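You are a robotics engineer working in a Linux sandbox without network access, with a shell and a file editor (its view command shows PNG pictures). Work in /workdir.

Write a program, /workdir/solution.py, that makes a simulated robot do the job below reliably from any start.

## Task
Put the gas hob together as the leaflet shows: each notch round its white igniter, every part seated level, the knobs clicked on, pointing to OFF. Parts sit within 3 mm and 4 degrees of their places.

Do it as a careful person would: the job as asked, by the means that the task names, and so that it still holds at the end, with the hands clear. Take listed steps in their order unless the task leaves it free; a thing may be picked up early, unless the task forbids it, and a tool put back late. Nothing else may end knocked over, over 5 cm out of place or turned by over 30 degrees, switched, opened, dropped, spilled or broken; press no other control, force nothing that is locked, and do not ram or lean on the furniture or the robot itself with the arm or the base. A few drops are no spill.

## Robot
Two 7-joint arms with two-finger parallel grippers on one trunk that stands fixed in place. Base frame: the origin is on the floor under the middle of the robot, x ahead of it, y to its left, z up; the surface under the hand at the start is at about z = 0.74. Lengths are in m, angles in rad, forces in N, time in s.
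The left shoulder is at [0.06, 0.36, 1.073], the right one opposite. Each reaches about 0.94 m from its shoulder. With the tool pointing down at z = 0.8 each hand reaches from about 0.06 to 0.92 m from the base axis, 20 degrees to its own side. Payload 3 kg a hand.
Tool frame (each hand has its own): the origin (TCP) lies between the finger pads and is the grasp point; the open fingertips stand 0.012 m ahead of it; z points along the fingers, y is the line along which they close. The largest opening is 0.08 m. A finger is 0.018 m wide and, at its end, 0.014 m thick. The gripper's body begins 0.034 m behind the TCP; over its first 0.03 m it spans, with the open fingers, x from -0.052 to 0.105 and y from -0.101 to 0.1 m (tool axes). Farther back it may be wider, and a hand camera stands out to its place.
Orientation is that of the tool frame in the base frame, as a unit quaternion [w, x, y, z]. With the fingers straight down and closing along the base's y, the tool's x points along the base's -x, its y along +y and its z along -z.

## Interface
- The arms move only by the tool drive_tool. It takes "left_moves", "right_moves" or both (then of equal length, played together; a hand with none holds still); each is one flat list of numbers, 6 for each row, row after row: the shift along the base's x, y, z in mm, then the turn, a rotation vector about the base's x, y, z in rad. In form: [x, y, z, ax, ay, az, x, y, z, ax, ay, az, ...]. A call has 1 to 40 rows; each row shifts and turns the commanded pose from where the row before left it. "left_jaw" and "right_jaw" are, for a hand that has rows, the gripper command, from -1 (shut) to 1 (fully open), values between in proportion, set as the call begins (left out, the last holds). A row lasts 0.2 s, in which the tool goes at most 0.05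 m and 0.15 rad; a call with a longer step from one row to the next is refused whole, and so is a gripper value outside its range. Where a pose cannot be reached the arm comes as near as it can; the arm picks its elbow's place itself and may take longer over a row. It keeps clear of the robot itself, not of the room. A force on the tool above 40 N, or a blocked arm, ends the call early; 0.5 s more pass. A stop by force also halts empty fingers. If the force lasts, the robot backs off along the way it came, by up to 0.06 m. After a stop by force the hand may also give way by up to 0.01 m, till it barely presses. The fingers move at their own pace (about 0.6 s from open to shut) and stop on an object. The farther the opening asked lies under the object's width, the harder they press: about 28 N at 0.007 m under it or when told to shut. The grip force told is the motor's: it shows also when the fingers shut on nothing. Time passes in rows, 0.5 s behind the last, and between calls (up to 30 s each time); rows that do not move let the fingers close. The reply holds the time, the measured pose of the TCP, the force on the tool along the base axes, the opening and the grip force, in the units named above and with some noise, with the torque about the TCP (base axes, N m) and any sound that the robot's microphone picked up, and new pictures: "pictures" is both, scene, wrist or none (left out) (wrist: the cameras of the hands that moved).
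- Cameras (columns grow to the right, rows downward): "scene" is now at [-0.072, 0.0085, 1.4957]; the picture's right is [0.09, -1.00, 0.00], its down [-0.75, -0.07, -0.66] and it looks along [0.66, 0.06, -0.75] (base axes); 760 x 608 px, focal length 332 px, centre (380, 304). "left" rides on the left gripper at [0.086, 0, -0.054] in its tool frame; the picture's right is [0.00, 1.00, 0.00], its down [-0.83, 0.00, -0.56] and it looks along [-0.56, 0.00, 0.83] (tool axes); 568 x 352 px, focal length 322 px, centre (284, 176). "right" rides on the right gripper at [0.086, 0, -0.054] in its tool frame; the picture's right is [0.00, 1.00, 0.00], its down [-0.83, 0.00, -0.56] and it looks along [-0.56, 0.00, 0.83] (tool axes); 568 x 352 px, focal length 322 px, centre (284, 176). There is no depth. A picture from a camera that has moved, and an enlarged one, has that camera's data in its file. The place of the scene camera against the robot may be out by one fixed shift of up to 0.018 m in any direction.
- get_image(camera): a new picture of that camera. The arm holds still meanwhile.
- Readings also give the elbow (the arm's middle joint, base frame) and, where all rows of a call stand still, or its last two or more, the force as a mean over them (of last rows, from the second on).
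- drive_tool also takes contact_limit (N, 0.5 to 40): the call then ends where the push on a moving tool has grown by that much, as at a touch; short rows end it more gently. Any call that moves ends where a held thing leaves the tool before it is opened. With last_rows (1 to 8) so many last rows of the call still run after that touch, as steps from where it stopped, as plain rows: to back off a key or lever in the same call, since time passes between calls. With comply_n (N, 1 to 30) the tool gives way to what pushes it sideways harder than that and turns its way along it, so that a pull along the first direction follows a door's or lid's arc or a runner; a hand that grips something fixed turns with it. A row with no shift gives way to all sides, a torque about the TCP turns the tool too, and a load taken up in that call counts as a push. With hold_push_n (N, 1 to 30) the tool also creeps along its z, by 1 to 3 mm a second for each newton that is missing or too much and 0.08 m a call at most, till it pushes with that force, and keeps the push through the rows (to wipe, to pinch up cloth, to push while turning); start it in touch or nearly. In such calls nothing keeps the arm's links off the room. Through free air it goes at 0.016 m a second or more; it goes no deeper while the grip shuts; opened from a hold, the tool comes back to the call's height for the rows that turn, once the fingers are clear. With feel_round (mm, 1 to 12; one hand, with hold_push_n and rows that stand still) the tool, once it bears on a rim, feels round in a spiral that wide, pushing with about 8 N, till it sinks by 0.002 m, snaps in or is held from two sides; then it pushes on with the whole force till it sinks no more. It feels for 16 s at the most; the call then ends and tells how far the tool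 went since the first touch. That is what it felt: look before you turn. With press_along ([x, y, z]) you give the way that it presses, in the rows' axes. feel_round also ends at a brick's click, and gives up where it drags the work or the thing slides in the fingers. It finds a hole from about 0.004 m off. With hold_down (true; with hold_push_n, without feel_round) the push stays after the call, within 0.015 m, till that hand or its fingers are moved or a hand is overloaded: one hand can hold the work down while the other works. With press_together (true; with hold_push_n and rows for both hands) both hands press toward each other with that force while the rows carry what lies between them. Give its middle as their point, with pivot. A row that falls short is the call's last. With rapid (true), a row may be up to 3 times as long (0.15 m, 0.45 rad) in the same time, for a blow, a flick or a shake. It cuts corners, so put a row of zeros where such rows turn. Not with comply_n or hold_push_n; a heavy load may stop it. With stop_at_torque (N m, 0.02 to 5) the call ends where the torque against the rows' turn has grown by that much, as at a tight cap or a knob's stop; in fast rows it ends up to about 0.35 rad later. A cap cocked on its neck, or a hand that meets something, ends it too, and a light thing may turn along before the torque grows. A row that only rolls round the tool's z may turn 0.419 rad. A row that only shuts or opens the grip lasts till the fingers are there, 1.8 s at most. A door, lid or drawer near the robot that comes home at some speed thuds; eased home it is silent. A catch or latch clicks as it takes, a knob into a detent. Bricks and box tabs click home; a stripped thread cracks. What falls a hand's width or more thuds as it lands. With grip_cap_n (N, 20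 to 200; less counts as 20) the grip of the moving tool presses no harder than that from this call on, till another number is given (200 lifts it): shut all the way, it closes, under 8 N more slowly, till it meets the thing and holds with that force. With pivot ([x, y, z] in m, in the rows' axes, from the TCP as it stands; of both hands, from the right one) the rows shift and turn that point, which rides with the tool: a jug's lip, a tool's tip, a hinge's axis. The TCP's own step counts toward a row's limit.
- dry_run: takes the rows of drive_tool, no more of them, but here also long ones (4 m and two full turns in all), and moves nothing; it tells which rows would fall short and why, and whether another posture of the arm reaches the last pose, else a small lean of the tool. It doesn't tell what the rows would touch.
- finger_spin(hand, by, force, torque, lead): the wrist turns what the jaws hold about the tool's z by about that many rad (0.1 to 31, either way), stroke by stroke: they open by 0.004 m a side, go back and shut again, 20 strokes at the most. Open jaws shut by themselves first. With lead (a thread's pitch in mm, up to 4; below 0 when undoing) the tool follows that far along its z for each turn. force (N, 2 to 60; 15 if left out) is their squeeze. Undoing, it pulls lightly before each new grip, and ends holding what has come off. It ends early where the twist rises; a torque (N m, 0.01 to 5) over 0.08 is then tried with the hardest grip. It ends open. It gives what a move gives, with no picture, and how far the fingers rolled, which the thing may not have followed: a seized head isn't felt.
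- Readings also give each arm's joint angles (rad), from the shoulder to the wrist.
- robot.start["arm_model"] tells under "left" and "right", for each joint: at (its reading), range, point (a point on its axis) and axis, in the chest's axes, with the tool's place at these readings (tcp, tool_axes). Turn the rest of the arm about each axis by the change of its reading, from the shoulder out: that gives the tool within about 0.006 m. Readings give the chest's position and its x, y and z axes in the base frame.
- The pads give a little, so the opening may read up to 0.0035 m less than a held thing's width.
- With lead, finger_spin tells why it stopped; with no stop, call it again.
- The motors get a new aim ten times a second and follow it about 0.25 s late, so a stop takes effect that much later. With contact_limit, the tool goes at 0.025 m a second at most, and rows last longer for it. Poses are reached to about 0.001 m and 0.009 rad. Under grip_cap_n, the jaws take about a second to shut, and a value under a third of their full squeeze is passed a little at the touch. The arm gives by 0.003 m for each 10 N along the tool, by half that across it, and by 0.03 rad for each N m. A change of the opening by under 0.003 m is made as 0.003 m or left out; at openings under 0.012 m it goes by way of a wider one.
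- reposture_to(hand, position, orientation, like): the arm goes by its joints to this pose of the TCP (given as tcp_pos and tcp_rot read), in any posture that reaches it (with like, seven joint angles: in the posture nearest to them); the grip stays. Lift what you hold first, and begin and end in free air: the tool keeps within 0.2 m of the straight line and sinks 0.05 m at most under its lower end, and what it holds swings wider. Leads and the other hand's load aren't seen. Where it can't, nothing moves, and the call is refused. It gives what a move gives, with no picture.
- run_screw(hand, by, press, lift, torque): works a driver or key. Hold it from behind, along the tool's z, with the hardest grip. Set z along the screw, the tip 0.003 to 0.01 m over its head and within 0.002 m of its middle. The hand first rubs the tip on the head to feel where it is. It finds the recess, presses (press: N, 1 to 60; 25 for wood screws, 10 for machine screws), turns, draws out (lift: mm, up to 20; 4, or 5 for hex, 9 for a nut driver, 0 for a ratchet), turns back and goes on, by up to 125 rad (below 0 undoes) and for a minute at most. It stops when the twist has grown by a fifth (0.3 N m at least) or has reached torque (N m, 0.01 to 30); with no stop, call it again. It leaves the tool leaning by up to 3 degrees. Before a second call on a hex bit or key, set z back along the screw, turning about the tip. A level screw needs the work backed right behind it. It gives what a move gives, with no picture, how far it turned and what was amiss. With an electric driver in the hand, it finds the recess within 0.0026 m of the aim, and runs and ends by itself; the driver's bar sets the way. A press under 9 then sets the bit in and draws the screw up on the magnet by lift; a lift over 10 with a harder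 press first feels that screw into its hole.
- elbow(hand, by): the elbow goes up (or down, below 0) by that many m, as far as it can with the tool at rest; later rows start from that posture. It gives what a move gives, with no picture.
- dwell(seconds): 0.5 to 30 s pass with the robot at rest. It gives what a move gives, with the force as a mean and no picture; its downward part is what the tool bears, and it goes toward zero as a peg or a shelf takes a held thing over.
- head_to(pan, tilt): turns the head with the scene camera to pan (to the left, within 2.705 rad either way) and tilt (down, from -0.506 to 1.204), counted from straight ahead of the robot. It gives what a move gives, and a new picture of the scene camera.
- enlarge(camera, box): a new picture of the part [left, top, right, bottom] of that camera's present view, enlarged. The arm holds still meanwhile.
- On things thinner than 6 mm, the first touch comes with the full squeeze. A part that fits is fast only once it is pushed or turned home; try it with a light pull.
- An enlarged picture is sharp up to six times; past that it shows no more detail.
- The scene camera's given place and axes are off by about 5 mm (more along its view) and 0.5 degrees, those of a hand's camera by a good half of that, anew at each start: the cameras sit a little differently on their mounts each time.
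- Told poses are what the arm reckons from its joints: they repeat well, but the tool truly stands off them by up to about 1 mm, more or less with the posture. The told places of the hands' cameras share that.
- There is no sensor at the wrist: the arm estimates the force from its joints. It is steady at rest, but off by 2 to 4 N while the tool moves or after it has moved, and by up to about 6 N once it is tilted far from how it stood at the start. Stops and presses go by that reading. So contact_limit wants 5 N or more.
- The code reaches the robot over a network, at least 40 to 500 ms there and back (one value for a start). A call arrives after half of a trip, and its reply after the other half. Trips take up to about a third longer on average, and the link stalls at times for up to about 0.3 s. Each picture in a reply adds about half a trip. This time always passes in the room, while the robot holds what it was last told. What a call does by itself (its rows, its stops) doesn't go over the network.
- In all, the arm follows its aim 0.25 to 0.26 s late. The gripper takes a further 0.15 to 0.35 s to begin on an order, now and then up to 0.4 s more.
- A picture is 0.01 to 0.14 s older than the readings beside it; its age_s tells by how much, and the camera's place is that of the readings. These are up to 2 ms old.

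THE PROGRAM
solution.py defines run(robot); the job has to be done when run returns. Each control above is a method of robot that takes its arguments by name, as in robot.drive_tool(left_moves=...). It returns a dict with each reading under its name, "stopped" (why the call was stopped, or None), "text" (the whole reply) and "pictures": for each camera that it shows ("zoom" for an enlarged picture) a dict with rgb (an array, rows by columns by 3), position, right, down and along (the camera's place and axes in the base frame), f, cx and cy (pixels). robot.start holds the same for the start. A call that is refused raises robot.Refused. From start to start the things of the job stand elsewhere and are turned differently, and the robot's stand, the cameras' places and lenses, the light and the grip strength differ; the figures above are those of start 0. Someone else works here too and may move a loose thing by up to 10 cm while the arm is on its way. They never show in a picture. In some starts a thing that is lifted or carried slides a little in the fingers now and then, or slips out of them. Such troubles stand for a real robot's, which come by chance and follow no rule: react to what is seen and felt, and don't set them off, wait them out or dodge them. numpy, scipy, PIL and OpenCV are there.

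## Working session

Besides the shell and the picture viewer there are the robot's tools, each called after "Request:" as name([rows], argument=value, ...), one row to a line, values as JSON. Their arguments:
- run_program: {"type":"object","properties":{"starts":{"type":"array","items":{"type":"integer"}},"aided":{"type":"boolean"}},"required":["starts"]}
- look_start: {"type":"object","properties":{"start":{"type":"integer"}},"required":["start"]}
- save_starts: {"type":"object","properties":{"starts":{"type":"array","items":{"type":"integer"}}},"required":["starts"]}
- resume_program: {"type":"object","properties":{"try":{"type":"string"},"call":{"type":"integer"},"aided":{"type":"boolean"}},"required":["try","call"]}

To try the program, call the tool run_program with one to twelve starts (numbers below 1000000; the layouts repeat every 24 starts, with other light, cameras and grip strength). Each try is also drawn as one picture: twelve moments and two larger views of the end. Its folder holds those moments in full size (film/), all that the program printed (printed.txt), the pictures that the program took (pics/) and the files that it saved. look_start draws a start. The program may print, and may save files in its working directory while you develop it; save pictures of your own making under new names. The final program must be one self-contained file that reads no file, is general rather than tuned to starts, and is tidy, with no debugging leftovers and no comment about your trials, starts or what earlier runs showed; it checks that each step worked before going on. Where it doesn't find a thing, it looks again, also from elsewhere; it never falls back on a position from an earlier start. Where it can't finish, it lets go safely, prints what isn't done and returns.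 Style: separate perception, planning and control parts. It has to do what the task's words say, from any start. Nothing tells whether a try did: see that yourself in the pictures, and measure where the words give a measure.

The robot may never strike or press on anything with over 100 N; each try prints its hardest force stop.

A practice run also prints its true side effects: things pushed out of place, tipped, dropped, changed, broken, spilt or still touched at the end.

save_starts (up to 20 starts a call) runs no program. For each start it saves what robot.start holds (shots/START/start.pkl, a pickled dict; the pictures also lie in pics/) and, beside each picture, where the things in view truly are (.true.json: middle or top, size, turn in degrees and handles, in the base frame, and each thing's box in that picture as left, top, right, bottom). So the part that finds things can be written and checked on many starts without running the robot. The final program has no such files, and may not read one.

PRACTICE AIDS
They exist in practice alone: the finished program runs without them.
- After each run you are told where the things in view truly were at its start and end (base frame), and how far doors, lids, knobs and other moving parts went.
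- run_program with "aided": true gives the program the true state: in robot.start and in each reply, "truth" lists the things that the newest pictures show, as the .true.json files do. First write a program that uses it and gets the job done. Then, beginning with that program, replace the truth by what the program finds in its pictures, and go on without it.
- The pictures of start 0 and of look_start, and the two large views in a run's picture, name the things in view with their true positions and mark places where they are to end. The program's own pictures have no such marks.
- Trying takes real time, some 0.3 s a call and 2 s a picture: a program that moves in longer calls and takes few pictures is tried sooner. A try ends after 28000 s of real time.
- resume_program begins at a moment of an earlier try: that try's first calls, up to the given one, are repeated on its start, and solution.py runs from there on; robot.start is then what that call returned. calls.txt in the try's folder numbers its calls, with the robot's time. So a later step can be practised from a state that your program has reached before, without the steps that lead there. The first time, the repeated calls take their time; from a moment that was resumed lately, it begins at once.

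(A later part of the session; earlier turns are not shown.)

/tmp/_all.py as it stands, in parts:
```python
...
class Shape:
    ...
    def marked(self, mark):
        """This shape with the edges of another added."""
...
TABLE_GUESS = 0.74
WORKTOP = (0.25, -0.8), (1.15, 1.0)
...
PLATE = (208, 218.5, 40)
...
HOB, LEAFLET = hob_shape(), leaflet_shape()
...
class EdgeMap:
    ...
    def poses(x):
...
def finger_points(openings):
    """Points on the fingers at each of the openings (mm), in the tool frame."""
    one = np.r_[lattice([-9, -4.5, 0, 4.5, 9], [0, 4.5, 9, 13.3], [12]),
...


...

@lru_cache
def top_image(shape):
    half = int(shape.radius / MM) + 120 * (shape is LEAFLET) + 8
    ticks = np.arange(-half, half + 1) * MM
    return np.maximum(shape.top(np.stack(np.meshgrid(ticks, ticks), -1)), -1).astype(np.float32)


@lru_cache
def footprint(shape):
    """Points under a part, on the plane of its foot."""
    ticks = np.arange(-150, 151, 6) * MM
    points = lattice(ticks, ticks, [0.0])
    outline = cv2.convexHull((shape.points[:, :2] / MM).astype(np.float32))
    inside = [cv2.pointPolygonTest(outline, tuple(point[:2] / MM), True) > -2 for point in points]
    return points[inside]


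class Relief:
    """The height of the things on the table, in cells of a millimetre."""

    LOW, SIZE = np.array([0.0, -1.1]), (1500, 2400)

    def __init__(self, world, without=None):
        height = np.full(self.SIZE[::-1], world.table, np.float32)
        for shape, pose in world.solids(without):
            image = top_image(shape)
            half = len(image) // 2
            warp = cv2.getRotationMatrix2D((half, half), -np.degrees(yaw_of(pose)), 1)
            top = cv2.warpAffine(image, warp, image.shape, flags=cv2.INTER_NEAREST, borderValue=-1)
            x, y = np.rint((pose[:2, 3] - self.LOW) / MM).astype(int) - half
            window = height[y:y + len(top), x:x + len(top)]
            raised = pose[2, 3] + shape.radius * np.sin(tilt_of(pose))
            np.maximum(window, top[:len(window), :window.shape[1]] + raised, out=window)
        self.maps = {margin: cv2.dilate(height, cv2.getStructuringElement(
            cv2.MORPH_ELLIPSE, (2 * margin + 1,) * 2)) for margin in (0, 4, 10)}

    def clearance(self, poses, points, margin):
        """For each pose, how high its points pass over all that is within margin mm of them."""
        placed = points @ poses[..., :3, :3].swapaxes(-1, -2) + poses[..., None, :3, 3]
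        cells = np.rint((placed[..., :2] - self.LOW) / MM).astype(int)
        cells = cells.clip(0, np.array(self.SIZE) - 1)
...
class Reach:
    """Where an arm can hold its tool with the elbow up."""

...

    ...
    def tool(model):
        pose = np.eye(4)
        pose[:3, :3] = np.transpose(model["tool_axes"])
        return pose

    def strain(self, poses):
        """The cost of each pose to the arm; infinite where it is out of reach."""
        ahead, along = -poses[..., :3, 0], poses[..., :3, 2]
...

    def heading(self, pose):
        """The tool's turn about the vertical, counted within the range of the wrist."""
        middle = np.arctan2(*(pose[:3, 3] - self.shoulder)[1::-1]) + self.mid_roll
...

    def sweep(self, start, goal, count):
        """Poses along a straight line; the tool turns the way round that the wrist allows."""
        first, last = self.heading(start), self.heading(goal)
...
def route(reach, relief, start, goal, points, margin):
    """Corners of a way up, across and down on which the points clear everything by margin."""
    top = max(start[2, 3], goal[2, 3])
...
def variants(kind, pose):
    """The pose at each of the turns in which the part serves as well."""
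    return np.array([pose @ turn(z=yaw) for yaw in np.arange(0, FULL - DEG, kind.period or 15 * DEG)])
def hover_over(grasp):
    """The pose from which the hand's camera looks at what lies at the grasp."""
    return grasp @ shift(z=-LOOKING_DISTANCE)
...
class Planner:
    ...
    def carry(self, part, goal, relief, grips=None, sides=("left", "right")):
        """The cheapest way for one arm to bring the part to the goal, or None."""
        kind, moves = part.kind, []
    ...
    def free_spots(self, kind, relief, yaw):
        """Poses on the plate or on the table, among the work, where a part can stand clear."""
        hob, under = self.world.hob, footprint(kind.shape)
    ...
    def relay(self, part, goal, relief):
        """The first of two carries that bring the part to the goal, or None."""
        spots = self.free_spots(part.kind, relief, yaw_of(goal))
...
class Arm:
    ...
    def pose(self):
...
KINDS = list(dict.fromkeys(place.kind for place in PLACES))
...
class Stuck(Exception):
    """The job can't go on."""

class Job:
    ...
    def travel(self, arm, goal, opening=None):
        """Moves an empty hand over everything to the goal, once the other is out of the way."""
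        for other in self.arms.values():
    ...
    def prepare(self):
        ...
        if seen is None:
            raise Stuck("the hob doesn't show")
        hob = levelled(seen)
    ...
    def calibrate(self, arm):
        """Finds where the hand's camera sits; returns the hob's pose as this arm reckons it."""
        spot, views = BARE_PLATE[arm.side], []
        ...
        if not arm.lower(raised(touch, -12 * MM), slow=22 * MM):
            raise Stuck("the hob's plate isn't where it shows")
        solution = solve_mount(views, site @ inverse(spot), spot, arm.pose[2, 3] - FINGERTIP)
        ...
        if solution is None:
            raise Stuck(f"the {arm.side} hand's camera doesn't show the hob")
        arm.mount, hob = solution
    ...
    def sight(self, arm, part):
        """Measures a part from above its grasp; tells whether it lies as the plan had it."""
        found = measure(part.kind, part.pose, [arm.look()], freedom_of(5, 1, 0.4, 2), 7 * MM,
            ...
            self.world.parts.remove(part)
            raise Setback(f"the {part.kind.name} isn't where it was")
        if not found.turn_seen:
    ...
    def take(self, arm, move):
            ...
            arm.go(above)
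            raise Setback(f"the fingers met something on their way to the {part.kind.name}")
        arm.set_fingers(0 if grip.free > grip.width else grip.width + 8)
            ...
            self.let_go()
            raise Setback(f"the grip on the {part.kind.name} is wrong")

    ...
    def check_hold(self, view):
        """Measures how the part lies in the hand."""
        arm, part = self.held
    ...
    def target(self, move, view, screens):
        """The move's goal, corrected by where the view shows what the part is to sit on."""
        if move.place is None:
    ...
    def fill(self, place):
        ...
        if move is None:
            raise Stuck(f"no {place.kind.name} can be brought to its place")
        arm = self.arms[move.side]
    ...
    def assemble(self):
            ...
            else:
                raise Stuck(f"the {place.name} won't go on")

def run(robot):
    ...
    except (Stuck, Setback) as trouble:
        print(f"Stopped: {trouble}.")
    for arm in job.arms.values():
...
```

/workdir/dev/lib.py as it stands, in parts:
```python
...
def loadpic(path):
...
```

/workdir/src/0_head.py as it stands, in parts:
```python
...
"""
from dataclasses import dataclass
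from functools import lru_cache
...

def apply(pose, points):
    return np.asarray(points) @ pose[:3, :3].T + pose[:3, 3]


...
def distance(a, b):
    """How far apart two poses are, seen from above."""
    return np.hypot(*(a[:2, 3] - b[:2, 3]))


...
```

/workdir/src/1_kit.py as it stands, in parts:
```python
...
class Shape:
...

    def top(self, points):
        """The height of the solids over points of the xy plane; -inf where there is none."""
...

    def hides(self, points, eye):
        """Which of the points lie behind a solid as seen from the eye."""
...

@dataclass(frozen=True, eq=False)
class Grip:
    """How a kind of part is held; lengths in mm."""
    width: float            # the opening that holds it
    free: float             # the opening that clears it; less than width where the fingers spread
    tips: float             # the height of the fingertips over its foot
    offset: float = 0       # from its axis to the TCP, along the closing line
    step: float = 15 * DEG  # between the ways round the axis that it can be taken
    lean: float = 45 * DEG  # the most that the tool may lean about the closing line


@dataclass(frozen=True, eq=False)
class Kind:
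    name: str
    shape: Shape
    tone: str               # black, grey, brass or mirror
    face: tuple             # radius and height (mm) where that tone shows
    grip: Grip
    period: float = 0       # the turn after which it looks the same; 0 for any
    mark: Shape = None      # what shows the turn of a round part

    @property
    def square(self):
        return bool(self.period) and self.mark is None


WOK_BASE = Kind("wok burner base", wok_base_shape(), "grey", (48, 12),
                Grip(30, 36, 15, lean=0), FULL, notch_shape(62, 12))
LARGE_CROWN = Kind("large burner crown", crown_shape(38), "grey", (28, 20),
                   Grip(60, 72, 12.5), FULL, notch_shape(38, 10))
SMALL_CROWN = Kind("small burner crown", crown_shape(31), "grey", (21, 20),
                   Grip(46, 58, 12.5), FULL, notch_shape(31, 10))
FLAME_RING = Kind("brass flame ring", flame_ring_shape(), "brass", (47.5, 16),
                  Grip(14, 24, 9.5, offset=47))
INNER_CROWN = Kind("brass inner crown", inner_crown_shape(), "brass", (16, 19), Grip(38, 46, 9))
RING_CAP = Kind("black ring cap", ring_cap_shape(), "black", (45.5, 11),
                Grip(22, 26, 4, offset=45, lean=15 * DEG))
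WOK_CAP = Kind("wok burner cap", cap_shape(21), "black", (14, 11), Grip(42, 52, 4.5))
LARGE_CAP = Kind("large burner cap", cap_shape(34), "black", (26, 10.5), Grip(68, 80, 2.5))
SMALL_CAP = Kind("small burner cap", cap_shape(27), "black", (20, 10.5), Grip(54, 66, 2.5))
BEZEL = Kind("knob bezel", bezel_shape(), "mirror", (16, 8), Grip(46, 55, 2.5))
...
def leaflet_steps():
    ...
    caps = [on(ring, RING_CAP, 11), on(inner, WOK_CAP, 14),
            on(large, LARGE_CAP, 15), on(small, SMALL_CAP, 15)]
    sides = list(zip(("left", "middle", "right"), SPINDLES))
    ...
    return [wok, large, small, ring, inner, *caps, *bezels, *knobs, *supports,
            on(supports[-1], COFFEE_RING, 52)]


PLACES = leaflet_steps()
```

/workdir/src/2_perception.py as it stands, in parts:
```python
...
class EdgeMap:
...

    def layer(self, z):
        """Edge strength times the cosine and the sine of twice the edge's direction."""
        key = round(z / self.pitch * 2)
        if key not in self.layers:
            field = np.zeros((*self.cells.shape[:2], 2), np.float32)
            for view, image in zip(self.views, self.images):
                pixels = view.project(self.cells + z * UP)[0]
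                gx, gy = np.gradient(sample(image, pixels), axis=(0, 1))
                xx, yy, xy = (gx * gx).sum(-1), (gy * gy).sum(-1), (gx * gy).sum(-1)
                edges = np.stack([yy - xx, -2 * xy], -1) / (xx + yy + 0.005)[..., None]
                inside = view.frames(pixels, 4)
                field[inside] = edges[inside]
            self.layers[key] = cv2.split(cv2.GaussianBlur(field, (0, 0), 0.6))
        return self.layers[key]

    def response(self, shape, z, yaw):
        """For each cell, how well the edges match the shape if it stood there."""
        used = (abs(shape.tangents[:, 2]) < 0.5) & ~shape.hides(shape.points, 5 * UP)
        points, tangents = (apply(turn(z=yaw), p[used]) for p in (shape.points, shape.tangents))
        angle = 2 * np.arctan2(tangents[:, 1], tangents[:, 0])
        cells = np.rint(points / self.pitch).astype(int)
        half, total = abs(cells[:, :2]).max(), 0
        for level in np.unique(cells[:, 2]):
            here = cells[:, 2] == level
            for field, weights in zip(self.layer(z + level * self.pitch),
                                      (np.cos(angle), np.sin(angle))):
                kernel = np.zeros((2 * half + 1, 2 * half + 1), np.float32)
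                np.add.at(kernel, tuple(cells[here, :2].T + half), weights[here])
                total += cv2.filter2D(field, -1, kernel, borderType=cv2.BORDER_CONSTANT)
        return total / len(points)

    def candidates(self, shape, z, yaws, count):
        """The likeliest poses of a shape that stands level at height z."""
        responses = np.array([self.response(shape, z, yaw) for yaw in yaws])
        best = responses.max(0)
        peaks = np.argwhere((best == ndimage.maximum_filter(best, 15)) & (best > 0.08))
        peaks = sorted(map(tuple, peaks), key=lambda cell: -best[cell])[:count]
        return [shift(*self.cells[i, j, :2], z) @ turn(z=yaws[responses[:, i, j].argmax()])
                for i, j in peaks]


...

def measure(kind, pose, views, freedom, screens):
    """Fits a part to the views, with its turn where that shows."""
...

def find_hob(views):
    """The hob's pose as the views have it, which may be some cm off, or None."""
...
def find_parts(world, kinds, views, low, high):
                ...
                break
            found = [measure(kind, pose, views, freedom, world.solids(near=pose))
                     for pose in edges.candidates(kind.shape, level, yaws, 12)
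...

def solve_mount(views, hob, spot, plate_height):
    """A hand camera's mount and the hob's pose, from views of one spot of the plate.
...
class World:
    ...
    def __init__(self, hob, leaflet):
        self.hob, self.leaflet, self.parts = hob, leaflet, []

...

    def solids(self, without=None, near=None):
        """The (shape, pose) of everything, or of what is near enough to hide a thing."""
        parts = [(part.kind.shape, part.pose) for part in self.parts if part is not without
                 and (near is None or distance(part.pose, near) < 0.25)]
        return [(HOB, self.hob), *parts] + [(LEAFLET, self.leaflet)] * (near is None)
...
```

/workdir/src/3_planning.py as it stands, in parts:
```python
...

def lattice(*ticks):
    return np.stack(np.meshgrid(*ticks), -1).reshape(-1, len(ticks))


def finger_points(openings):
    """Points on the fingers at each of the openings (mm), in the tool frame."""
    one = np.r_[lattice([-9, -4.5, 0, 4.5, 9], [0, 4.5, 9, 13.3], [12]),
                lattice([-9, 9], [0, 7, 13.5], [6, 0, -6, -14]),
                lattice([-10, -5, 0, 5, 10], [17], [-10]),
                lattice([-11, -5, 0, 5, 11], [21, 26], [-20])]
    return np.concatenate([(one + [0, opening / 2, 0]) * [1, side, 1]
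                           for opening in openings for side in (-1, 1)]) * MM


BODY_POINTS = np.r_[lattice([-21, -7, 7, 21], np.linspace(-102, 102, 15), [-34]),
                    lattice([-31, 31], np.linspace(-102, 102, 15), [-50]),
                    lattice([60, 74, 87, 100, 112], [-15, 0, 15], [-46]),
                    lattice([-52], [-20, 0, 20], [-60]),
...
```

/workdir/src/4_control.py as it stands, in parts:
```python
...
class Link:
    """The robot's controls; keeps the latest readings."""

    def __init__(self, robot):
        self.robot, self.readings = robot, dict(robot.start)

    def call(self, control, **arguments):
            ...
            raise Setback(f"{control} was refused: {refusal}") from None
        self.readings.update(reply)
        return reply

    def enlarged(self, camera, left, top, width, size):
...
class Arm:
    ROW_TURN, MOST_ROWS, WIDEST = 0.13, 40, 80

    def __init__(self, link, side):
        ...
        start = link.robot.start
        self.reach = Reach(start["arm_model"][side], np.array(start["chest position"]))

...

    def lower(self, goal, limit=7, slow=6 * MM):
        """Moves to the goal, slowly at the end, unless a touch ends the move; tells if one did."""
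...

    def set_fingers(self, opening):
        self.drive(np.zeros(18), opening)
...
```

```bash
cd /workdir
python3 - <<'E'
p='src/0_head.py'; s=open(p).read()
s=s.replace('''def apply(pose, points):
    return np.asarray(points) @ pose[:3, :3].T + pose[:3, 3]
''','''def apply(poses, points):
    """Points moved by a pose, or by each of many poses."""
    if poses.ndim == 2:
        return np.asarray(points) @ poses[:3, :3].T + poses[:3, 3]
    return points @ poses[..., :3, :3].swapaxes(-1, -2) + poses[..., None, :3, 3]


def raised(pose, height):
    return shift(z=height) @ pose
''')
s=s.replace('''    """How far apart two poses are, seen from above."""
    return np.hypot(*(a[:2, 3] - b[:2, 3]))
''','''    """How far apart poses are, seen from above."""
    return np.linalg.norm(a[..., :2, 3] - b[..., :2, 3], axis=-1)
''')
s=s.rstrip('\n')+'''


def lattice(*ticks):
    return np.stack(np.meshgrid(*ticks), -1).reshape(-1, len(ticks))


def spread_out(poses, rating, gap, count):
    """The poses with the lowest ratings that are at least a gap apart."""
    rating, chosen = np.array(rating, float), []
    while len(chosen) < count and np.isfinite(rating).any():
        chosen.append(poses[rating.argmin()])
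        rating[distance(poses, chosen[-1]) < gap] = np.inf
    return chosen


'''
open(p,'w').write(s)

p='src/1_kit.py'; s=open(p).read()
a=s.index('    def top(self, points):'); b=s.index('    def hides(')
s=s[:a]+'''    def span(self, points):
        """The lowest and highest z of the solids over points of the xy plane; infinite if none."""
        lows, highs = [], []
        for low, high, frame in self.boxes:
            local = points @ frame[:2, :2]
            inside = ((local >= low[:2]) & (local <= high[:2])).all(-1)
            lows.append(np.where(inside, low[2], np.inf))
            highs.append(np.where(inside, high[2], -np.inf))
        for at, top, bottom in self.lathes:
            r = np.linalg.norm(points - at, axis=-1)
            lows.append(np.interp(r, *bottom, left=np.inf, right=np.inf))
            highs.append(np.interp(r, *top, left=-np.inf, right=-np.inf))
        return np.min(lows, axis=0), np.max(highs, axis=0)

'''+s[b:]
a=s.index('@dataclass(frozen=True, eq=False)\nclass Grip'); b=s.index('@dataclass(frozen=True, eq=False)\nclass Place')
s=s[:a]+'''@dataclass(frozen=True, eq=False)
class Grip:
    """A way to hold a kind of part; lengths in mm."""
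    width: float            # the opening that holds it
    free: float             # the opening that clears it; less than width where the fingers spread
    tips: float             # the height of the fingertips over its foot
    offset: float = 0       # from its axis to the TCP, along the closing line
    step: float = 15 * DEG  # between the ways round the axis that it can be taken
    lean: float = 45 * DEG  # the most that the tool may lean about the closing line


@dataclass(frozen=True, eq=False)
class Kind:
    name: str
    shape: Shape
    tone: str               # black, grey, brass or mirror
    face: tuple             # radius and height (mm) where that tone shows
    grips: list             # the surest first
    period: float = 0       # the turn after which it looks the same; 0 for any
    mark: Shape = None      # what shows the turn of a round part

    @property
    def square(self):
        return bool(self.period) and self.mark is None


WOK_BASE = Kind("wok burner base", wok_base_shape(), "grey", (48, 12),
                [Grip(30, 36, 14, lean=15 * DEG)], FULL, notch_shape(62, 12))
LARGE_CROWN = Kind("large burner crown", crown_shape(38), "grey", (28, 20),
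                   [Grip(60, 72, 12)], FULL, notch_shape(38, 10))
SMALL_CROWN = Kind("small burner crown", crown_shape(31), "grey", (21, 20),
                   [Grip(46, 58, 12)], FULL, notch_shape(31, 10))
FLAME_RING = Kind("brass flame ring", flame_ring_shape(), "brass", (47.5, 16),
                  [Grip(14.5, 26, 2, offset=47), Grip(14.5, 24, 9, offset=47, lean=8 * DEG)])
INNER_CROWN = Kind("brass inner crown", inner_crown_shape(), "brass", (16, 19),
                   [Grip(38, 47, 8.5)])
RING_CAP = Kind("black ring cap", ring_cap_shape(), "black", (45.5, 11),
                [Grip(21.5, 34, 1.5, offset=45, lean=30 * DEG),
                 Grip(21.5, 25, 2, offset=45, lean=15 * DEG)])
WOK_CAP = Kind("wok burner cap", cap_shape(21), "black", (14, 11),
               [Grip(42, 52, 1.5), Grip(42, 50, 4.5, lean=8 * DEG)])
LARGE_CAP = Kind("large burner cap", cap_shape(34), "black", (26, 10.5), [Grip(68, 80, 1.5)])
SMALL_CAP = Kind("small burner cap", cap_shape(27), "black", (20, 10.5), [Grip(54, 66, 1.5)])
BEZEL = Kind("knob bezel", bezel_shape(), "mirror", (16, 8), [Grip(45.5, 56, 1.5)])
KNOB = Kind("control knob", knob_shape(), "black", (10, 22.5),
            [Grip(36.5, 48, 7)], FULL, pointer_shape())
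LARGE_SUPPORT = Kind("large pan support", support_shape(96, 29.7), "black", (60, 55),
                     [Grip(34.5, 22, 46, step=QUARTER, lean=30 * DEG)], QUARTER)
SMALL_SUPPORT = Kind("small pan support", support_shape(81, 20), "black", (50, 55),
                     [Grip(14.5, 4, 44, step=QUARTER, lean=30 * DEG)], QUARTER)
COFFEE_RING = Kind("coffee pot ring", coffee_ring_shape(), "mirror", (38.3, 12),
                   [Grip(6, 16, 1.5, offset=38.3, step=QUARTER, lean=30 * DEG),
                    Grip(6, 16, 6.5, offset=38.3, step=QUARTER, lean=8 * DEG)],
                   QUARTER, spoke_shape())


'''+s[b:]
s=s.replace("on(large, LARGE_CAP, 15), on(small, SMALL_CAP, 15)","on(large, LARGE_CAP, 14), on(small, SMALL_CAP, 14)")
s=s.replace("COFFEE_RING, 52)","COFFEE_RING, 49)")
s=s.replace("PLACES = leaflet_steps()\n","PLACES = leaflet_steps()\nKINDS = list(dict.fromkeys(place.kind for place in PLACES))\n")
open(p,'w').write(s)
E
tail -c 200 src/0_head.py | cat -A | tail -5; tail -c 100 src/1_kit.py | cat -A
```

```text
        chosen.append(poses[rating.argmin()])$
        rating[distance(poses, chosen[-1]) < gap] = np.inf$
    return chosen$
$
$
RING, 49)]$
$
$
PLACES = leaflet_steps()$
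KINDS = list(dict.fromkeys(place.kind for place in PLACES))$
$
$
```

```bash
cd /workdir && python3 - <<'E'
p='src/2_perception.py'; s=open(p).read()

a=s.index('    def layer(self, z):'); b=s.index('    def candidates(')
s=s[:a]+'''    def layer(self, z):
        """Edge strength times the cosine and the sine of twice the edge's direction."""
        key = round(z / self.pitch * 2)
        if key not in self.layers:
            field, count = np.zeros((*self.cells.shape[:2], 2), np.float32), 0
            for view, image in zip(self.views, self.images):
                pixels = view.project(self.cells + z * UP)[0]
                gx, gy = np.gradient(sample(image, pixels), axis=(0, 1))
                xx, yy, xy = (gx * gx).sum(-1), (gy * gy).sum(-1), (gx * gy).sum(-1)
                inside = view.frames(pixels, 4)[..., None]
                field += inside * np.stack([yy - xx, -2 * xy], -1) / (xx + yy + 0.005)[..., None]
                count = count + inside
            field /= np.maximum(count, 1)
            self.layers[key] = cv2.split(cv2.GaussianBlur(field, (0, 0), 0.6))
        return self.layers[key]

    @staticmethod
    def outline(shape):
        """The points and tangents of the level edges that show from above."""
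        used = (abs(shape.tangents[:, 2]) < 0.5) & ~shape.hides(shape.points, 5 * UP)
        return shape.points[used], shape.tangents[used]

    def match(self, shape, poses):
        """How well the edges match the shape at each of the poses."""
        points, tangents = (part[::len(part) // 150 + 1] for part in self.outline(shape))
        ways = tangents @ poses[:, :3, :3].swapaxes(1, 2)
        angle = 2 * np.arctan2(ways[..., 1], ways[..., 0])
        i, j, k = np.rint((apply(poses, points) - self.cells[0, 0]) / self.pitch).astype(int).T
        stack = np.array([self.layer(level * self.pitch) for level in range(k.min(), k.max() + 1)])
        field = stack[k - k.min(), :, i.clip(0, stack.shape[2] - 1), j.clip(0, stack.shape[3] - 1)]
        return (field[..., 0] * np.cos(angle.T) + field[..., 1] * np.sin(angle.T)).mean(0)

    def response(self, shape, z, yaw):
        """For each cell, how well the edges match the shape if it stood there."""
        points, tangents = (apply(turn(z=yaw), part) for part in self.outline(shape))
        angle = 2 * np.arctan2(tangents[:, 1], tangents[:, 0])
        cells = np.rint(points / self.pitch).astype(int)
        half, total = abs(cells[:, :2]).max(), 0
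        for level in np.unique(cells[:, 2]):
            here = cells[:, 2] == level
            for field, weights in zip(self.layer(z + level * self.pitch),
                                      (np.cos(angle), np.sin(angle))):
                kernel = np.zeros((2 * half + 1, 2 * half + 1), np.float32)
                np.add.at(kernel, tuple(cells[here, :2].T + half), weights[here])
                total += cv2.filter2D(field, -1, kernel, borderType=cv2.BORDER_CONSTANT)
        return total / len(points)

'''+s[b:]

a=s.index('def measure(kind'); b=s.index('def find_hob')
s=s[:a]+'''def measure(kind, pose, views, screens, *freedoms):
    """Fits a part to the views, with its turn where that shows.

    Of the freedoms, a later and looser one counts only where it gives a clearly better fit.
    """
    found = None
    for freedom in freedoms:
        one = fit(kind.shape, pose, views, freedom * [1, 1, 1, 1, 1, kind.square], screens)
        if found is None or one.quality > 1.1 * found.quality + 0.02:
            found = one
    if found.share < 0.12 or not has_tone(kind, found.pose, views):
        found.quality = 0.0
    if kind.mark is not None and found.quality > 0.2:
        turned = read_turn(kind, found.pose, views, screens)
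        found.turn_seen = turned is not None
        if found.turn_seen:
            found.pose = polish(kind.shape.marked(kind.mark), turned, turned, views,
                                freedom_of(0.3, 0.1, 0.1, 3), screens, 1.5 * MM).pose
    return found


'''+s[b:]
s=s.replace("measure(kind, pose, views, freedom, world.solids(near=pose))","measure(kind, pose, views, world.solids(near=pose), freedom)")
s=s.replace('''def solve_mount(''','''def find_fallen(world, lost, views, radius):
    """Looks round where a part was lost for it, lying any way on whatever is there."""
    kind, centre = lost.kind, lost.pose[:2, 3]
    pitch, yaws = (6 * MM, np.arange(0, 90, 6) * DEG) if kind.square else (3 * MM, [0.0])
    spots = lattice(*[np.arange(-radius, radius, pitch)] * 2)
    spots = centre + spots[np.hypot(*spots.T) < radius]
    relief = Relief(world)
    poses = np.concatenate([relief.resting(kind.shape, spots, yaw) for yaw in yaws])
    margin = radius + kind.shape.radius
    match = EdgeMap(views, centre - margin, centre + margin, pitch).match(kind.shape, poses)
    guesses = spread_out(poses, -match, 3 * pitch, 8) + [
        world.hob @ place.pose for place in PLACES
        if place.kind is kind and distance(world.hob @ place.pose, lost.pose) < radius]
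    found = [measure(kind, pose, views, world.solids(near=pose),
                     freedom_of(pitch / MM, 3.5, 0.2 / kind.shape.radius, 3)) for pose in guesses]
    found = [one for one in found if not any(
        np.linalg.norm(difference(part.pose, one.pose)[:3]) < 8 * MM for part in world.parts)]
    best = max(found, key=lambda one: one.quality, default=None)
    if best is None:
        return None
    best = measure(kind, best.pose, views, world.solids(near=best.pose), freedom_of(2, 2, 3, 1))
    return best.pose if best.quality > 0.38 else None


def solve_mount(''')
s=s.replace('''    def solids(self, without=None, near=None):
        """The (shape, pose) of everything, or of what is near enough to hide a thing."""
        parts = [(part.kind.shape, part.pose) for part in self.parts if part is not without
''','''    def lose(self, part):
        """Notes that a part isn't where it was thought to be."""
        if part in self.parts:
            self.parts.remove(part)
            self.lost.append(part)

    def solids(self, *without, near=None):
        """The (shape, pose) of everything, or of what is near enough to hide a thing."""
        parts = [(part.kind.shape, part.pose) for part in self.parts if part not in without
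''')
s=s.replace("self.hob, self.leaflet, self.parts = hob, leaflet, []","self.hob, self.leaflet, self.parts, self.lost = hob, leaflet, [], []")
s=s.rstrip('\n')+'''


@lru_cache
def top_image(shape):
    half = int(shape.radius / MM) + 120 * (shape is LEAFLET) + 8
    ticks = np.arange(-half, half + 1) * MM
    top = shape.span(np.stack(np.meshgrid(ticks, ticks), -1))[1]
    return np.maximum(top, -1).astype(np.float32)


@lru_cache
def footprint(shape):
    """Points under a part, on the plane of its foot."""
    ticks = np.arange(-150, 151, 6) * MM
    points = lattice(ticks, ticks, [0.0])
    outline = cv2.convexHull((shape.points[:, :2] / MM).astype(np.float32))
    inside = [cv2.pointPolygonTest(outline, tuple(point[:2] / MM), True) > -2 for point in points]
    return points[inside]


@lru_cache
def underside(shape):
    """Points on the faces that a part can come to rest on."""
    ticks = np.arange(-150, 151, 4) * MM
    points = lattice(ticks, ticks)
    points = np.c_[points, shape.span(points)[0]]
    levels = [points[points[:, 2].round(3) == z] for z in np.unique(points[:, 2].round(3))[:-1]]
    return np.concatenate([level[::len(level) // 90 + 1] for level in levels])


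class Relief:
    """The height of the things on the table, in cells of a millimetre."""

    LOW, SIZE = np.array([0.0, -1.1]), (1500, 2400)

    def __init__(self, world, *without):
        height = np.full(self.SIZE[::-1], world.table, np.float32)
        for shape, pose in world.solids(*without):
            image = top_image(shape)
            half = len(image) // 2
            warp = cv2.getRotationMatrix2D((half, half), -np.degrees(yaw_of(pose)), 1)
            top = cv2.warpAffine(image, warp, image.shape, flags=cv2.INTER_NEAREST, borderValue=-1)
            x, y = np.rint((pose[:2, 3] - self.LOW) / MM).astype(int) - half
            window = height[y:y + len(top), x:x + len(top)]
            foot = pose[2, 3] + shape.radius * np.sin(tilt_of(pose))
            np.maximum(window, top[:len(window), :window.shape[1]] + foot, out=window)
        self.maps = {margin: cv2.dilate(height, cv2.getStructuringElement(
            cv2.MORPH_ELLIPSE, (2 * margin + 1,) * 2)) for margin in (0, 4, 10)}

    def heights(self, points, margin):
        """The height of the highest thing within margin mm of each point."""
        cells = np.rint((points[..., :2] - self.LOW) / MM).astype(int)
        cells = cells.clip(0, np.array(self.SIZE) - 1)
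        return self.maps[margin][cells[..., 1], cells[..., 0]]

    def clearance(self, poses, points, margin):
        """For each pose, how high its points pass over all that is within margin mm of them."""
        placed = apply(poses, points)
        return (placed[..., 2] - self.heights(placed, margin)).min(-1)

    def resting(self, shape, spots, yaw):
        """For each spot, the pose in which a shape lies lowest with its middle over that spot."""
        tilts = lattice(*[np.sinh(np.linspace(-2, 2, 13)) * 11 * DEG] * 2)
        turns = np.array([turn(*tilt) @ turn(z=yaw) for tilt in tilts])
        poses = np.array([shift(*spot) for spot in spots])
        depth = np.array([self.clearance(poses @ one, underside(shape), 0) for one in turns])
        poses = poses @ turns[depth.argmax(0)]
        poses[:, 2, 3] = -depth.max(0)
        return poses


'''
open(p,'w').write(s)
E
cat > src/3_planning.py <<'E'
# ---------------------------------------------------------------------------
# Planning
# ---------------------------------------------------------------------------

DOWN = turn(y=np.pi)
FINGERTIP = 12 * MM
HAND_CAMERA, HAND_CAMERA_AXIS = np.array([0.086, 0.0, -0.054]), np.array([-0.56, 0.0, 0.83])
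LOOKING_DISTANCE = 0.07


def finger_points(openings):
    """Points on the fingers at each of the openings (mm), in the tool frame."""
    one = np.r_[lattice([-9, -4.5, 0, 4.5, 9], [0, 4.5, 9, 13.3], [12]),
                lattice([-9, 9], [0, 7, 13.5], [6, 0, -6, -14]),
                lattice([-10, -5, 0, 5, 10], [17], [-10]),
                lattice([-11, -5, 0, 5, 11], [21, 26], [-20])]
    return np.concatenate([(one + [0, opening / 2, 0]) * [1, side, 1]
                           for opening in openings for side in (-1, 1)]) * MM


BODY_POINTS = np.r_[lattice([-21, -7, 7, 21], np.linspace(-102, 102, 15), [-34]),
                    lattice([-31, 31], np.linspace(-102, 102, 15), [-50]),
                    lattice([60, 74, 87, 100, 112], [-15, 0, 15], [-46]),
                    lattice([-52], [-20, 0, 20], [-60]),
                    lattice([-55, 0, 55], [-55, 0, 55], [-110, -170, -230])] * MM
HAND_POINTS = np.r_[BODY_POINTS, finger_points((0, 40, 80))]


def crowding(relief, poses, grip):
    """The cost of having the hand at each pose; infinite where it would hit something."""
    fingers = finger_points((grip.width, grip.free))
    tight, loose, wide = (relief.clearance(poses, fingers, margin) for margin in relief.maps)
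    body = relief.clearance(poses, BODY_POINTS, 10)
    cost = (30.0 * (tight < -0.7 * MM) + 2.0 * (loose < -0.7 * MM) + 0.5 * (wide < -0.7 * MM)
            + 2 * np.clip(1 - body / (20 * MM), 0, 1))
    return np.where((tight > -4 * MM) & (body > 4 * MM), cost, np.inf)


class Reach:
    """Where an arm can hold its tool with the elbow up."""

    UPPER, LOWER, LINK, TOOL = 0.3266, 0.3928, 0.088, 0.207

    def __init__(self, model, chest):
        points = np.array(model["point"])
        self.shoulder = chest + points[0]
        link, tool = points[6] - points[5], np.eye(4)
        tool[:3, :3] = np.transpose(model["tool_axes"])
        roll = yaw_of(tool @ DOWN) - np.arctan2(link[1], link[0])
        limits = roll + model["axis"][6][2] * (np.array(model["range"][6]) - model["at"][6])
        self.mid_roll, self.roll_range = limits.mean(), np.ptp(limits) / 2

    def stretch(self, poses):
        """How far the poses are from the shoulder, seen from above."""
        return distance(poses, shift(*self.shoulder))

    def strain(self, poses):
        """The cost of each pose to the arm; infinite where it is out of reach."""
        ahead, along = -poses[..., :3, 0], poses[..., :3, 2]
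        flange = poses[..., :3, 3] - self.TOOL * along - self.shoulder
        out = unit(flange * [1, 1, 0])
        link = unit(out - dot(out, along) * along)
        wrist = flange - self.LINK * link
        span = np.sqrt(dot(wrist, wrist))
        corner = (self.LOWER ** 2 + span ** 2 - self.UPPER ** 2) / (2 * self.LOWER * span)
        pitch = np.arccos(corner.clip(-1, 1)) - np.arcsin(wrist[..., 2:] / span) + 12.1 * DEG
        forearm = out * np.cos(pitch) - UP * np.sin(pitch)
        bend, aside = dot(forearm, link), np.cross(along, link)
        link = unit(np.maximum(bend, 0.4) * link + dot(forearm, aside) * aside)
        span = np.linalg.norm(flange - self.LINK * link, axis=-1)
        roll = np.arctan2(-dot(np.cross(link, ahead), along), dot(link, ahead))[..., 0]
        spare = self.roll_range - abs(wrapped(roll - self.mid_roll))
        bend = bend[..., 0]
        possible = (span > 0.225) & (span < 0.7165) & (spare > 10 * DEG) & (bend > -0.35)
        cost = ((np.maximum(span - 0.67, 0) / 0.025) ** 2 + np.maximum(1 - spare / (60 * DEG), 0)
                + 5 * np.maximum(-bend, 0))
        return np.where(possible, cost, np.inf)

    def heading(self, pose):
        """The tool's turn about the vertical, counted within the range of the wrist."""
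        middle = np.arctan2(*(pose[:3, 3] - self.shoulder)[1::-1]) + self.mid_roll
        return middle + wrapped(np.arctan2(-pose[0, 1], pose[1, 1]) - middle)

    def sweep(self, start, goal, count):
        """Poses along a straight line; the tool turns the way round that the wrist allows."""
        first, last = self.heading(start), self.heading(goal)
        base = turn(z=-first) @ start
        lean = difference(turn(z=-last) @ goal, base)[3:]
        poses = np.array([turn(z=first + share * (last - first)) @ turn(*share * lean) @ base
                          for share in np.linspace(0, 1, count)])
        poses[:, :3, 3] = np.linspace(start[:3, 3], goal[:3, 3], count)
        return poses


def route(reach, relief, start, goal, points, margin):
    """Corners of a way up, across and down on which the points clear everything by margin."""
    top = max(start[2, 3], goal[2, 3])
    ends = [raised(pose, top - pose[2, 3]) for pose in (start, goal)]
    lift = max(0.0, margin - relief.clearance(reach.sweep(*ends, 60), points, 10).min())
    return [raised(pose, lift) for pose in ends] + [goal]


@lru_cache
def grip_poses(grip):
    """All the ways to hold a part with a grip, as tool poses in the part's frame."""
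    leans = [lean for lean in np.array([0, 8, 15, 22, 30, 38, 45]) * DEG if lean <= grip.lean]
    return np.array([
        turn(z=yaw) @ shift(0, offset * MM, grip.tips * MM + FINGERTIP * np.cos(lean)
                            + 9 * MM * abs(np.sin(lean))) @ turn(y=lean) @ DOWN
        for yaw in np.arange(0, FULL - DEG, grip.step)
        for offset in {grip.offset, -grip.offset}
        for lean in {*leans, *np.negative(leans)}])


def variants(kind, pose):
    """The pose at each of the turns in which the part serves as well."""
    return np.array([pose @ turn(z=yaw)
                     for yaw in np.arange(0, FULL - DEG, kind.period or 15 * DEG)])


def hover_over(grasp):
    """The pose from which the hand's camera looks at what lies at the grasp."""
    return grasp @ shift(z=-LOOKING_DISTANCE)


@dataclass
class Move:
    """One carry: the tool takes the part at tool (in the part's frame) and sets it at goal."""
    cost: float
    side: str
    part: Part
    grip: Grip
    tool: np.ndarray
    goal: np.ndarray
    place: Place = None

    @property
    def grasp(self):
        return self.part.pose @ self.tool


class Planner:
    """Chooses arms, grips and viewpoints; it shuns the grasps that have failed."""

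    RELAY_COST = 5.0

    def __init__(self, world, reaches):
        self.world, self.reaches, self.failed = world, reaches, []

    def pose_costs(self, side, relief, poses, grip):
        cost = self.reaches[side].strain(poses)
        possible = np.isfinite(cost)
        cost[possible] += crowding(relief, poses[possible], grip)
        for pose in self.failed:
            alike = abs(poses - pose)[..., :3, :3].max((-1, -2)) < 0.45
            cost += 3.0 * (alike & (distance(poses, pose) < 0.02))
        return cost

    def carry(self, part, goal, relief):
        """The cheapest way for one arm to bring the part to the goal, or None."""
        return cheapest(self.carry_by(side, grip, part, goal, relief)
                        for side in self.reaches for grip in part.kind.grips)

    def carry_by(self, side, grip, part, goal, relief):
        kind, reach, tools = part.kind, self.reaches[side], grip_poses(grip)
        starts, goals = part.pose @ tools, variants(kind, goal)
        taking = (np.arccos(np.clip(-tools[:, 2, 2], -1, 1)) / (20 * DEG)) ** 2
        taking += 0.3 * kind.grips.index(grip) + self.pose_costs(side, relief, starts, grip)
        if kind.period == FULL:
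            taking += (1 + tools[:, 0, 0]) * (0.1 if kind is KNOB else 1.5)
        usable = np.argsort(taking)[:min(np.isfinite(taking).sum(), 120)]
        ends = goals[:, None] @ tools[usable]
        total = taking[usable] + self.pose_costs(side, relief, ends, grip)
        total += 0.1 * (2 - starts[usable, 1, 1] - ends[..., 1, 1])
        for flat in np.argsort(total, axis=None)[:min(np.isfinite(total).sum(), 60)]:
            i, j = np.unravel_index(flat, total.shape)
            start, end = starts[usable[j]], ends[i, j]
            top = max(start[2, 3], end[2, 3]) + 0.035
            way = reach.sweep(raised(start, top - start[2, 3]), raised(end, top - end[2, 3]), 16)
            if np.isfinite(reach.strain(np.r_[way, [hover_over(start)]])).all():
                return Move(total[i, j], side, part, grip, tools[usable[j]], goals[i])
        return None

    def free_spots(self, kind, relief, yaw):
        """Poses on the plate or on the table, among the work, where a part can stand clear."""
        hob = self.world.hob
        spots = np.array([hob @ shift(x, y) @ turn(z=yaw - yaw_of(hob)) for x, y
                          in lattice(np.arange(-0.2, 0.3, 0.01), np.arange(-0.6, 0.6, 0.01))])
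        edge = (abs((inverse(hob) @ spots)[:, :2, 3]) - np.array(PLATE[:2]) * MM).max(1)
        spots[edge > 0, 2, 3] = self.world.table
        inset = spots[:, 0, 3] - hob[0, 3] + PLATE[0] * MM + 0.03
        spots = spots[(abs(edge) > 0.72 * kind.shape.radius) & (inset > kind.shape.radius)]
        return spots[relief.clearance(spots, footprint(kind.shape), 4) > -0.5 * MM]

    def relay(self, part, goal, relief):
        """The first of two carries that bring the part to the goal, or None."""
        spots = self.free_spots(part.kind, relief, yaw_of(goal))
        arms = [min(self.reaches.values(), key=lambda reach: reach.stretch(pose))
                for pose in (part.pose, goal)]
        rating = (distance(spots, part.pose) + distance(spots, goal)
                  + 5 * np.maximum(np.max([arm.stretch(spots) for arm in arms], axis=0) - 0.7, 0)
                  + 0.2 * (relief.clearance(spots, footprint(part.kind.shape), 10) < -MM))
        moves = []
        for spot in spread_out(spots, rating, 0.06, 8):
            first = self.carry(part, spot, relief)
            second = first and self.carry(Part(part.kind, first.goal), goal, relief)
            if second:
                first.cost += second.cost + self.RELAY_COST
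                moves.append(first)
        return cheapest(moves)

    def bring(self, part, place, *ignored):
        """The next move on a part's way to its place, or None."""
        relief, goal = Relief(self.world, part, *ignored), self.world.hob @ place.pose
        direct = self.carry(part, goal, relief)
        if direct:
            direct.place = place
            if direct.cost < self.RELAY_COST:
                return direct
        return cheapest([direct, self.relay(part, goal, relief)])

    def put_aside(self, part, keep_clear):
        """A move that takes a part to a free spot well away from a pose, or None."""
        relief = Relief(self.world, part)
        spots = self.free_spots(part.kind, relief, yaw_of(part.pose))
        spots = spots[distance(spots, keep_clear) > part.kind.shape.radius + 0.12]
        return cheapest(self.carry(part, spot, relief)
                        for spot in spread_out(spots, distance(spots, part.pose), 0.06, 8))

    def next_move(self, place):
        """The next move towards filling a place; it may first clear the way. None if none."""
        site, parts = self.world.hob @ place.pose, self.world.parts
        covers = [part for later in PLACES[PLACES.index(place):] for part in parts
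                  if part.place is later and distance(part.pose, site) < 0.02]
        if covers:
            return self.put_aside(covers[-1], site)
        wanted = [part for part in parts if part.kind is place.kind and part.place is None]
        move = cheapest(self.bring(part, place) for part in wanted)
        if move:
            return move
        for part in wanted:
            for other in sorted(parts, key=lambda other: distance(other.pose, part.pose))[1:7]:
                if self.on_top(other) and self.bring(part, place, other):
                    move = move or self.put_aside(other, part.pose)
        return move

    def on_top(self, part):
        return not any(other.place and other.place.base is part.place is not None
                       for other in self.world.parts)

    def set_down(self, side, part, grip, tool):
        """A move that puts a held part on the nearest free spot, or None."""
        relief = Relief(self.world, part)
        spots = self.free_spots(part.kind, relief, yaw_of(part.pose))
        cost = self.pose_costs(side, relief, spots @ tool, grip) + 10 * distance(spots, part.pose)
        return next((Move(0, side, part, grip, tool, spot)
                     for spot in spread_out(spots, cost, 0.06, 1)), None)

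    def viewpoints(self, target, range_, count):
        """Sides and tool poses from which a hand's camera sees the target, well apart."""
        yaws = np.arange(-180, 180, 15) * DEG
        back = shift(*-HAND_CAMERA - range_ * HAND_CAMERA_AXIS)
        poses = np.array([shift(*target[:3, 3]) @ turn(z=yaw) @ DOWN @ back for yaw in yaws])
        side = min(self.reaches, key=lambda side: self.reaches[side].stretch(target))
        cost = self.reaches[side].strain(poses) + 0.3 * abs(yaws)
        cost[Relief(self.world).clearance(poses, HAND_POINTS, 10) < 15 * MM] = np.inf
        chosen = []
        while len(chosen) < count and np.isfinite(cost).any():
            chosen.append((side, poses[cost.argmin()]))
            cost[abs(wrapped(yaws - yaws[cost.argmin()])) < 70 * DEG] = np.inf
        return chosen


def cheapest(moves):
    return min(filter(None, moves), key=lambda move: move.cost, default=None)


E
python3 - <<'E'
p='/workdir/src/4_control.py'; s=open(p).read()
s=s.replace('''    """The robot's controls; keeps the latest readings."""''','''    """The robot's controls; keeps the latest readings and the sounds heard."""''')
s=s.replace("self.robot, self.readings = robot, dict(robot.start)","self.robot, self.readings, self.sounds = robot, dict(robot.start), \"\"")
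s=s.replace('''        self.readings.update(reply)
''','''        self.readings.update(reply)
        self.sounds += str(reply.get("heard") or "")
''')
a=s.index('    def lower(self'); b=s.index('    def set_fingers')
s=s[:a]+'''    def approach(self, goal, slow=6 * MM, limit=7):
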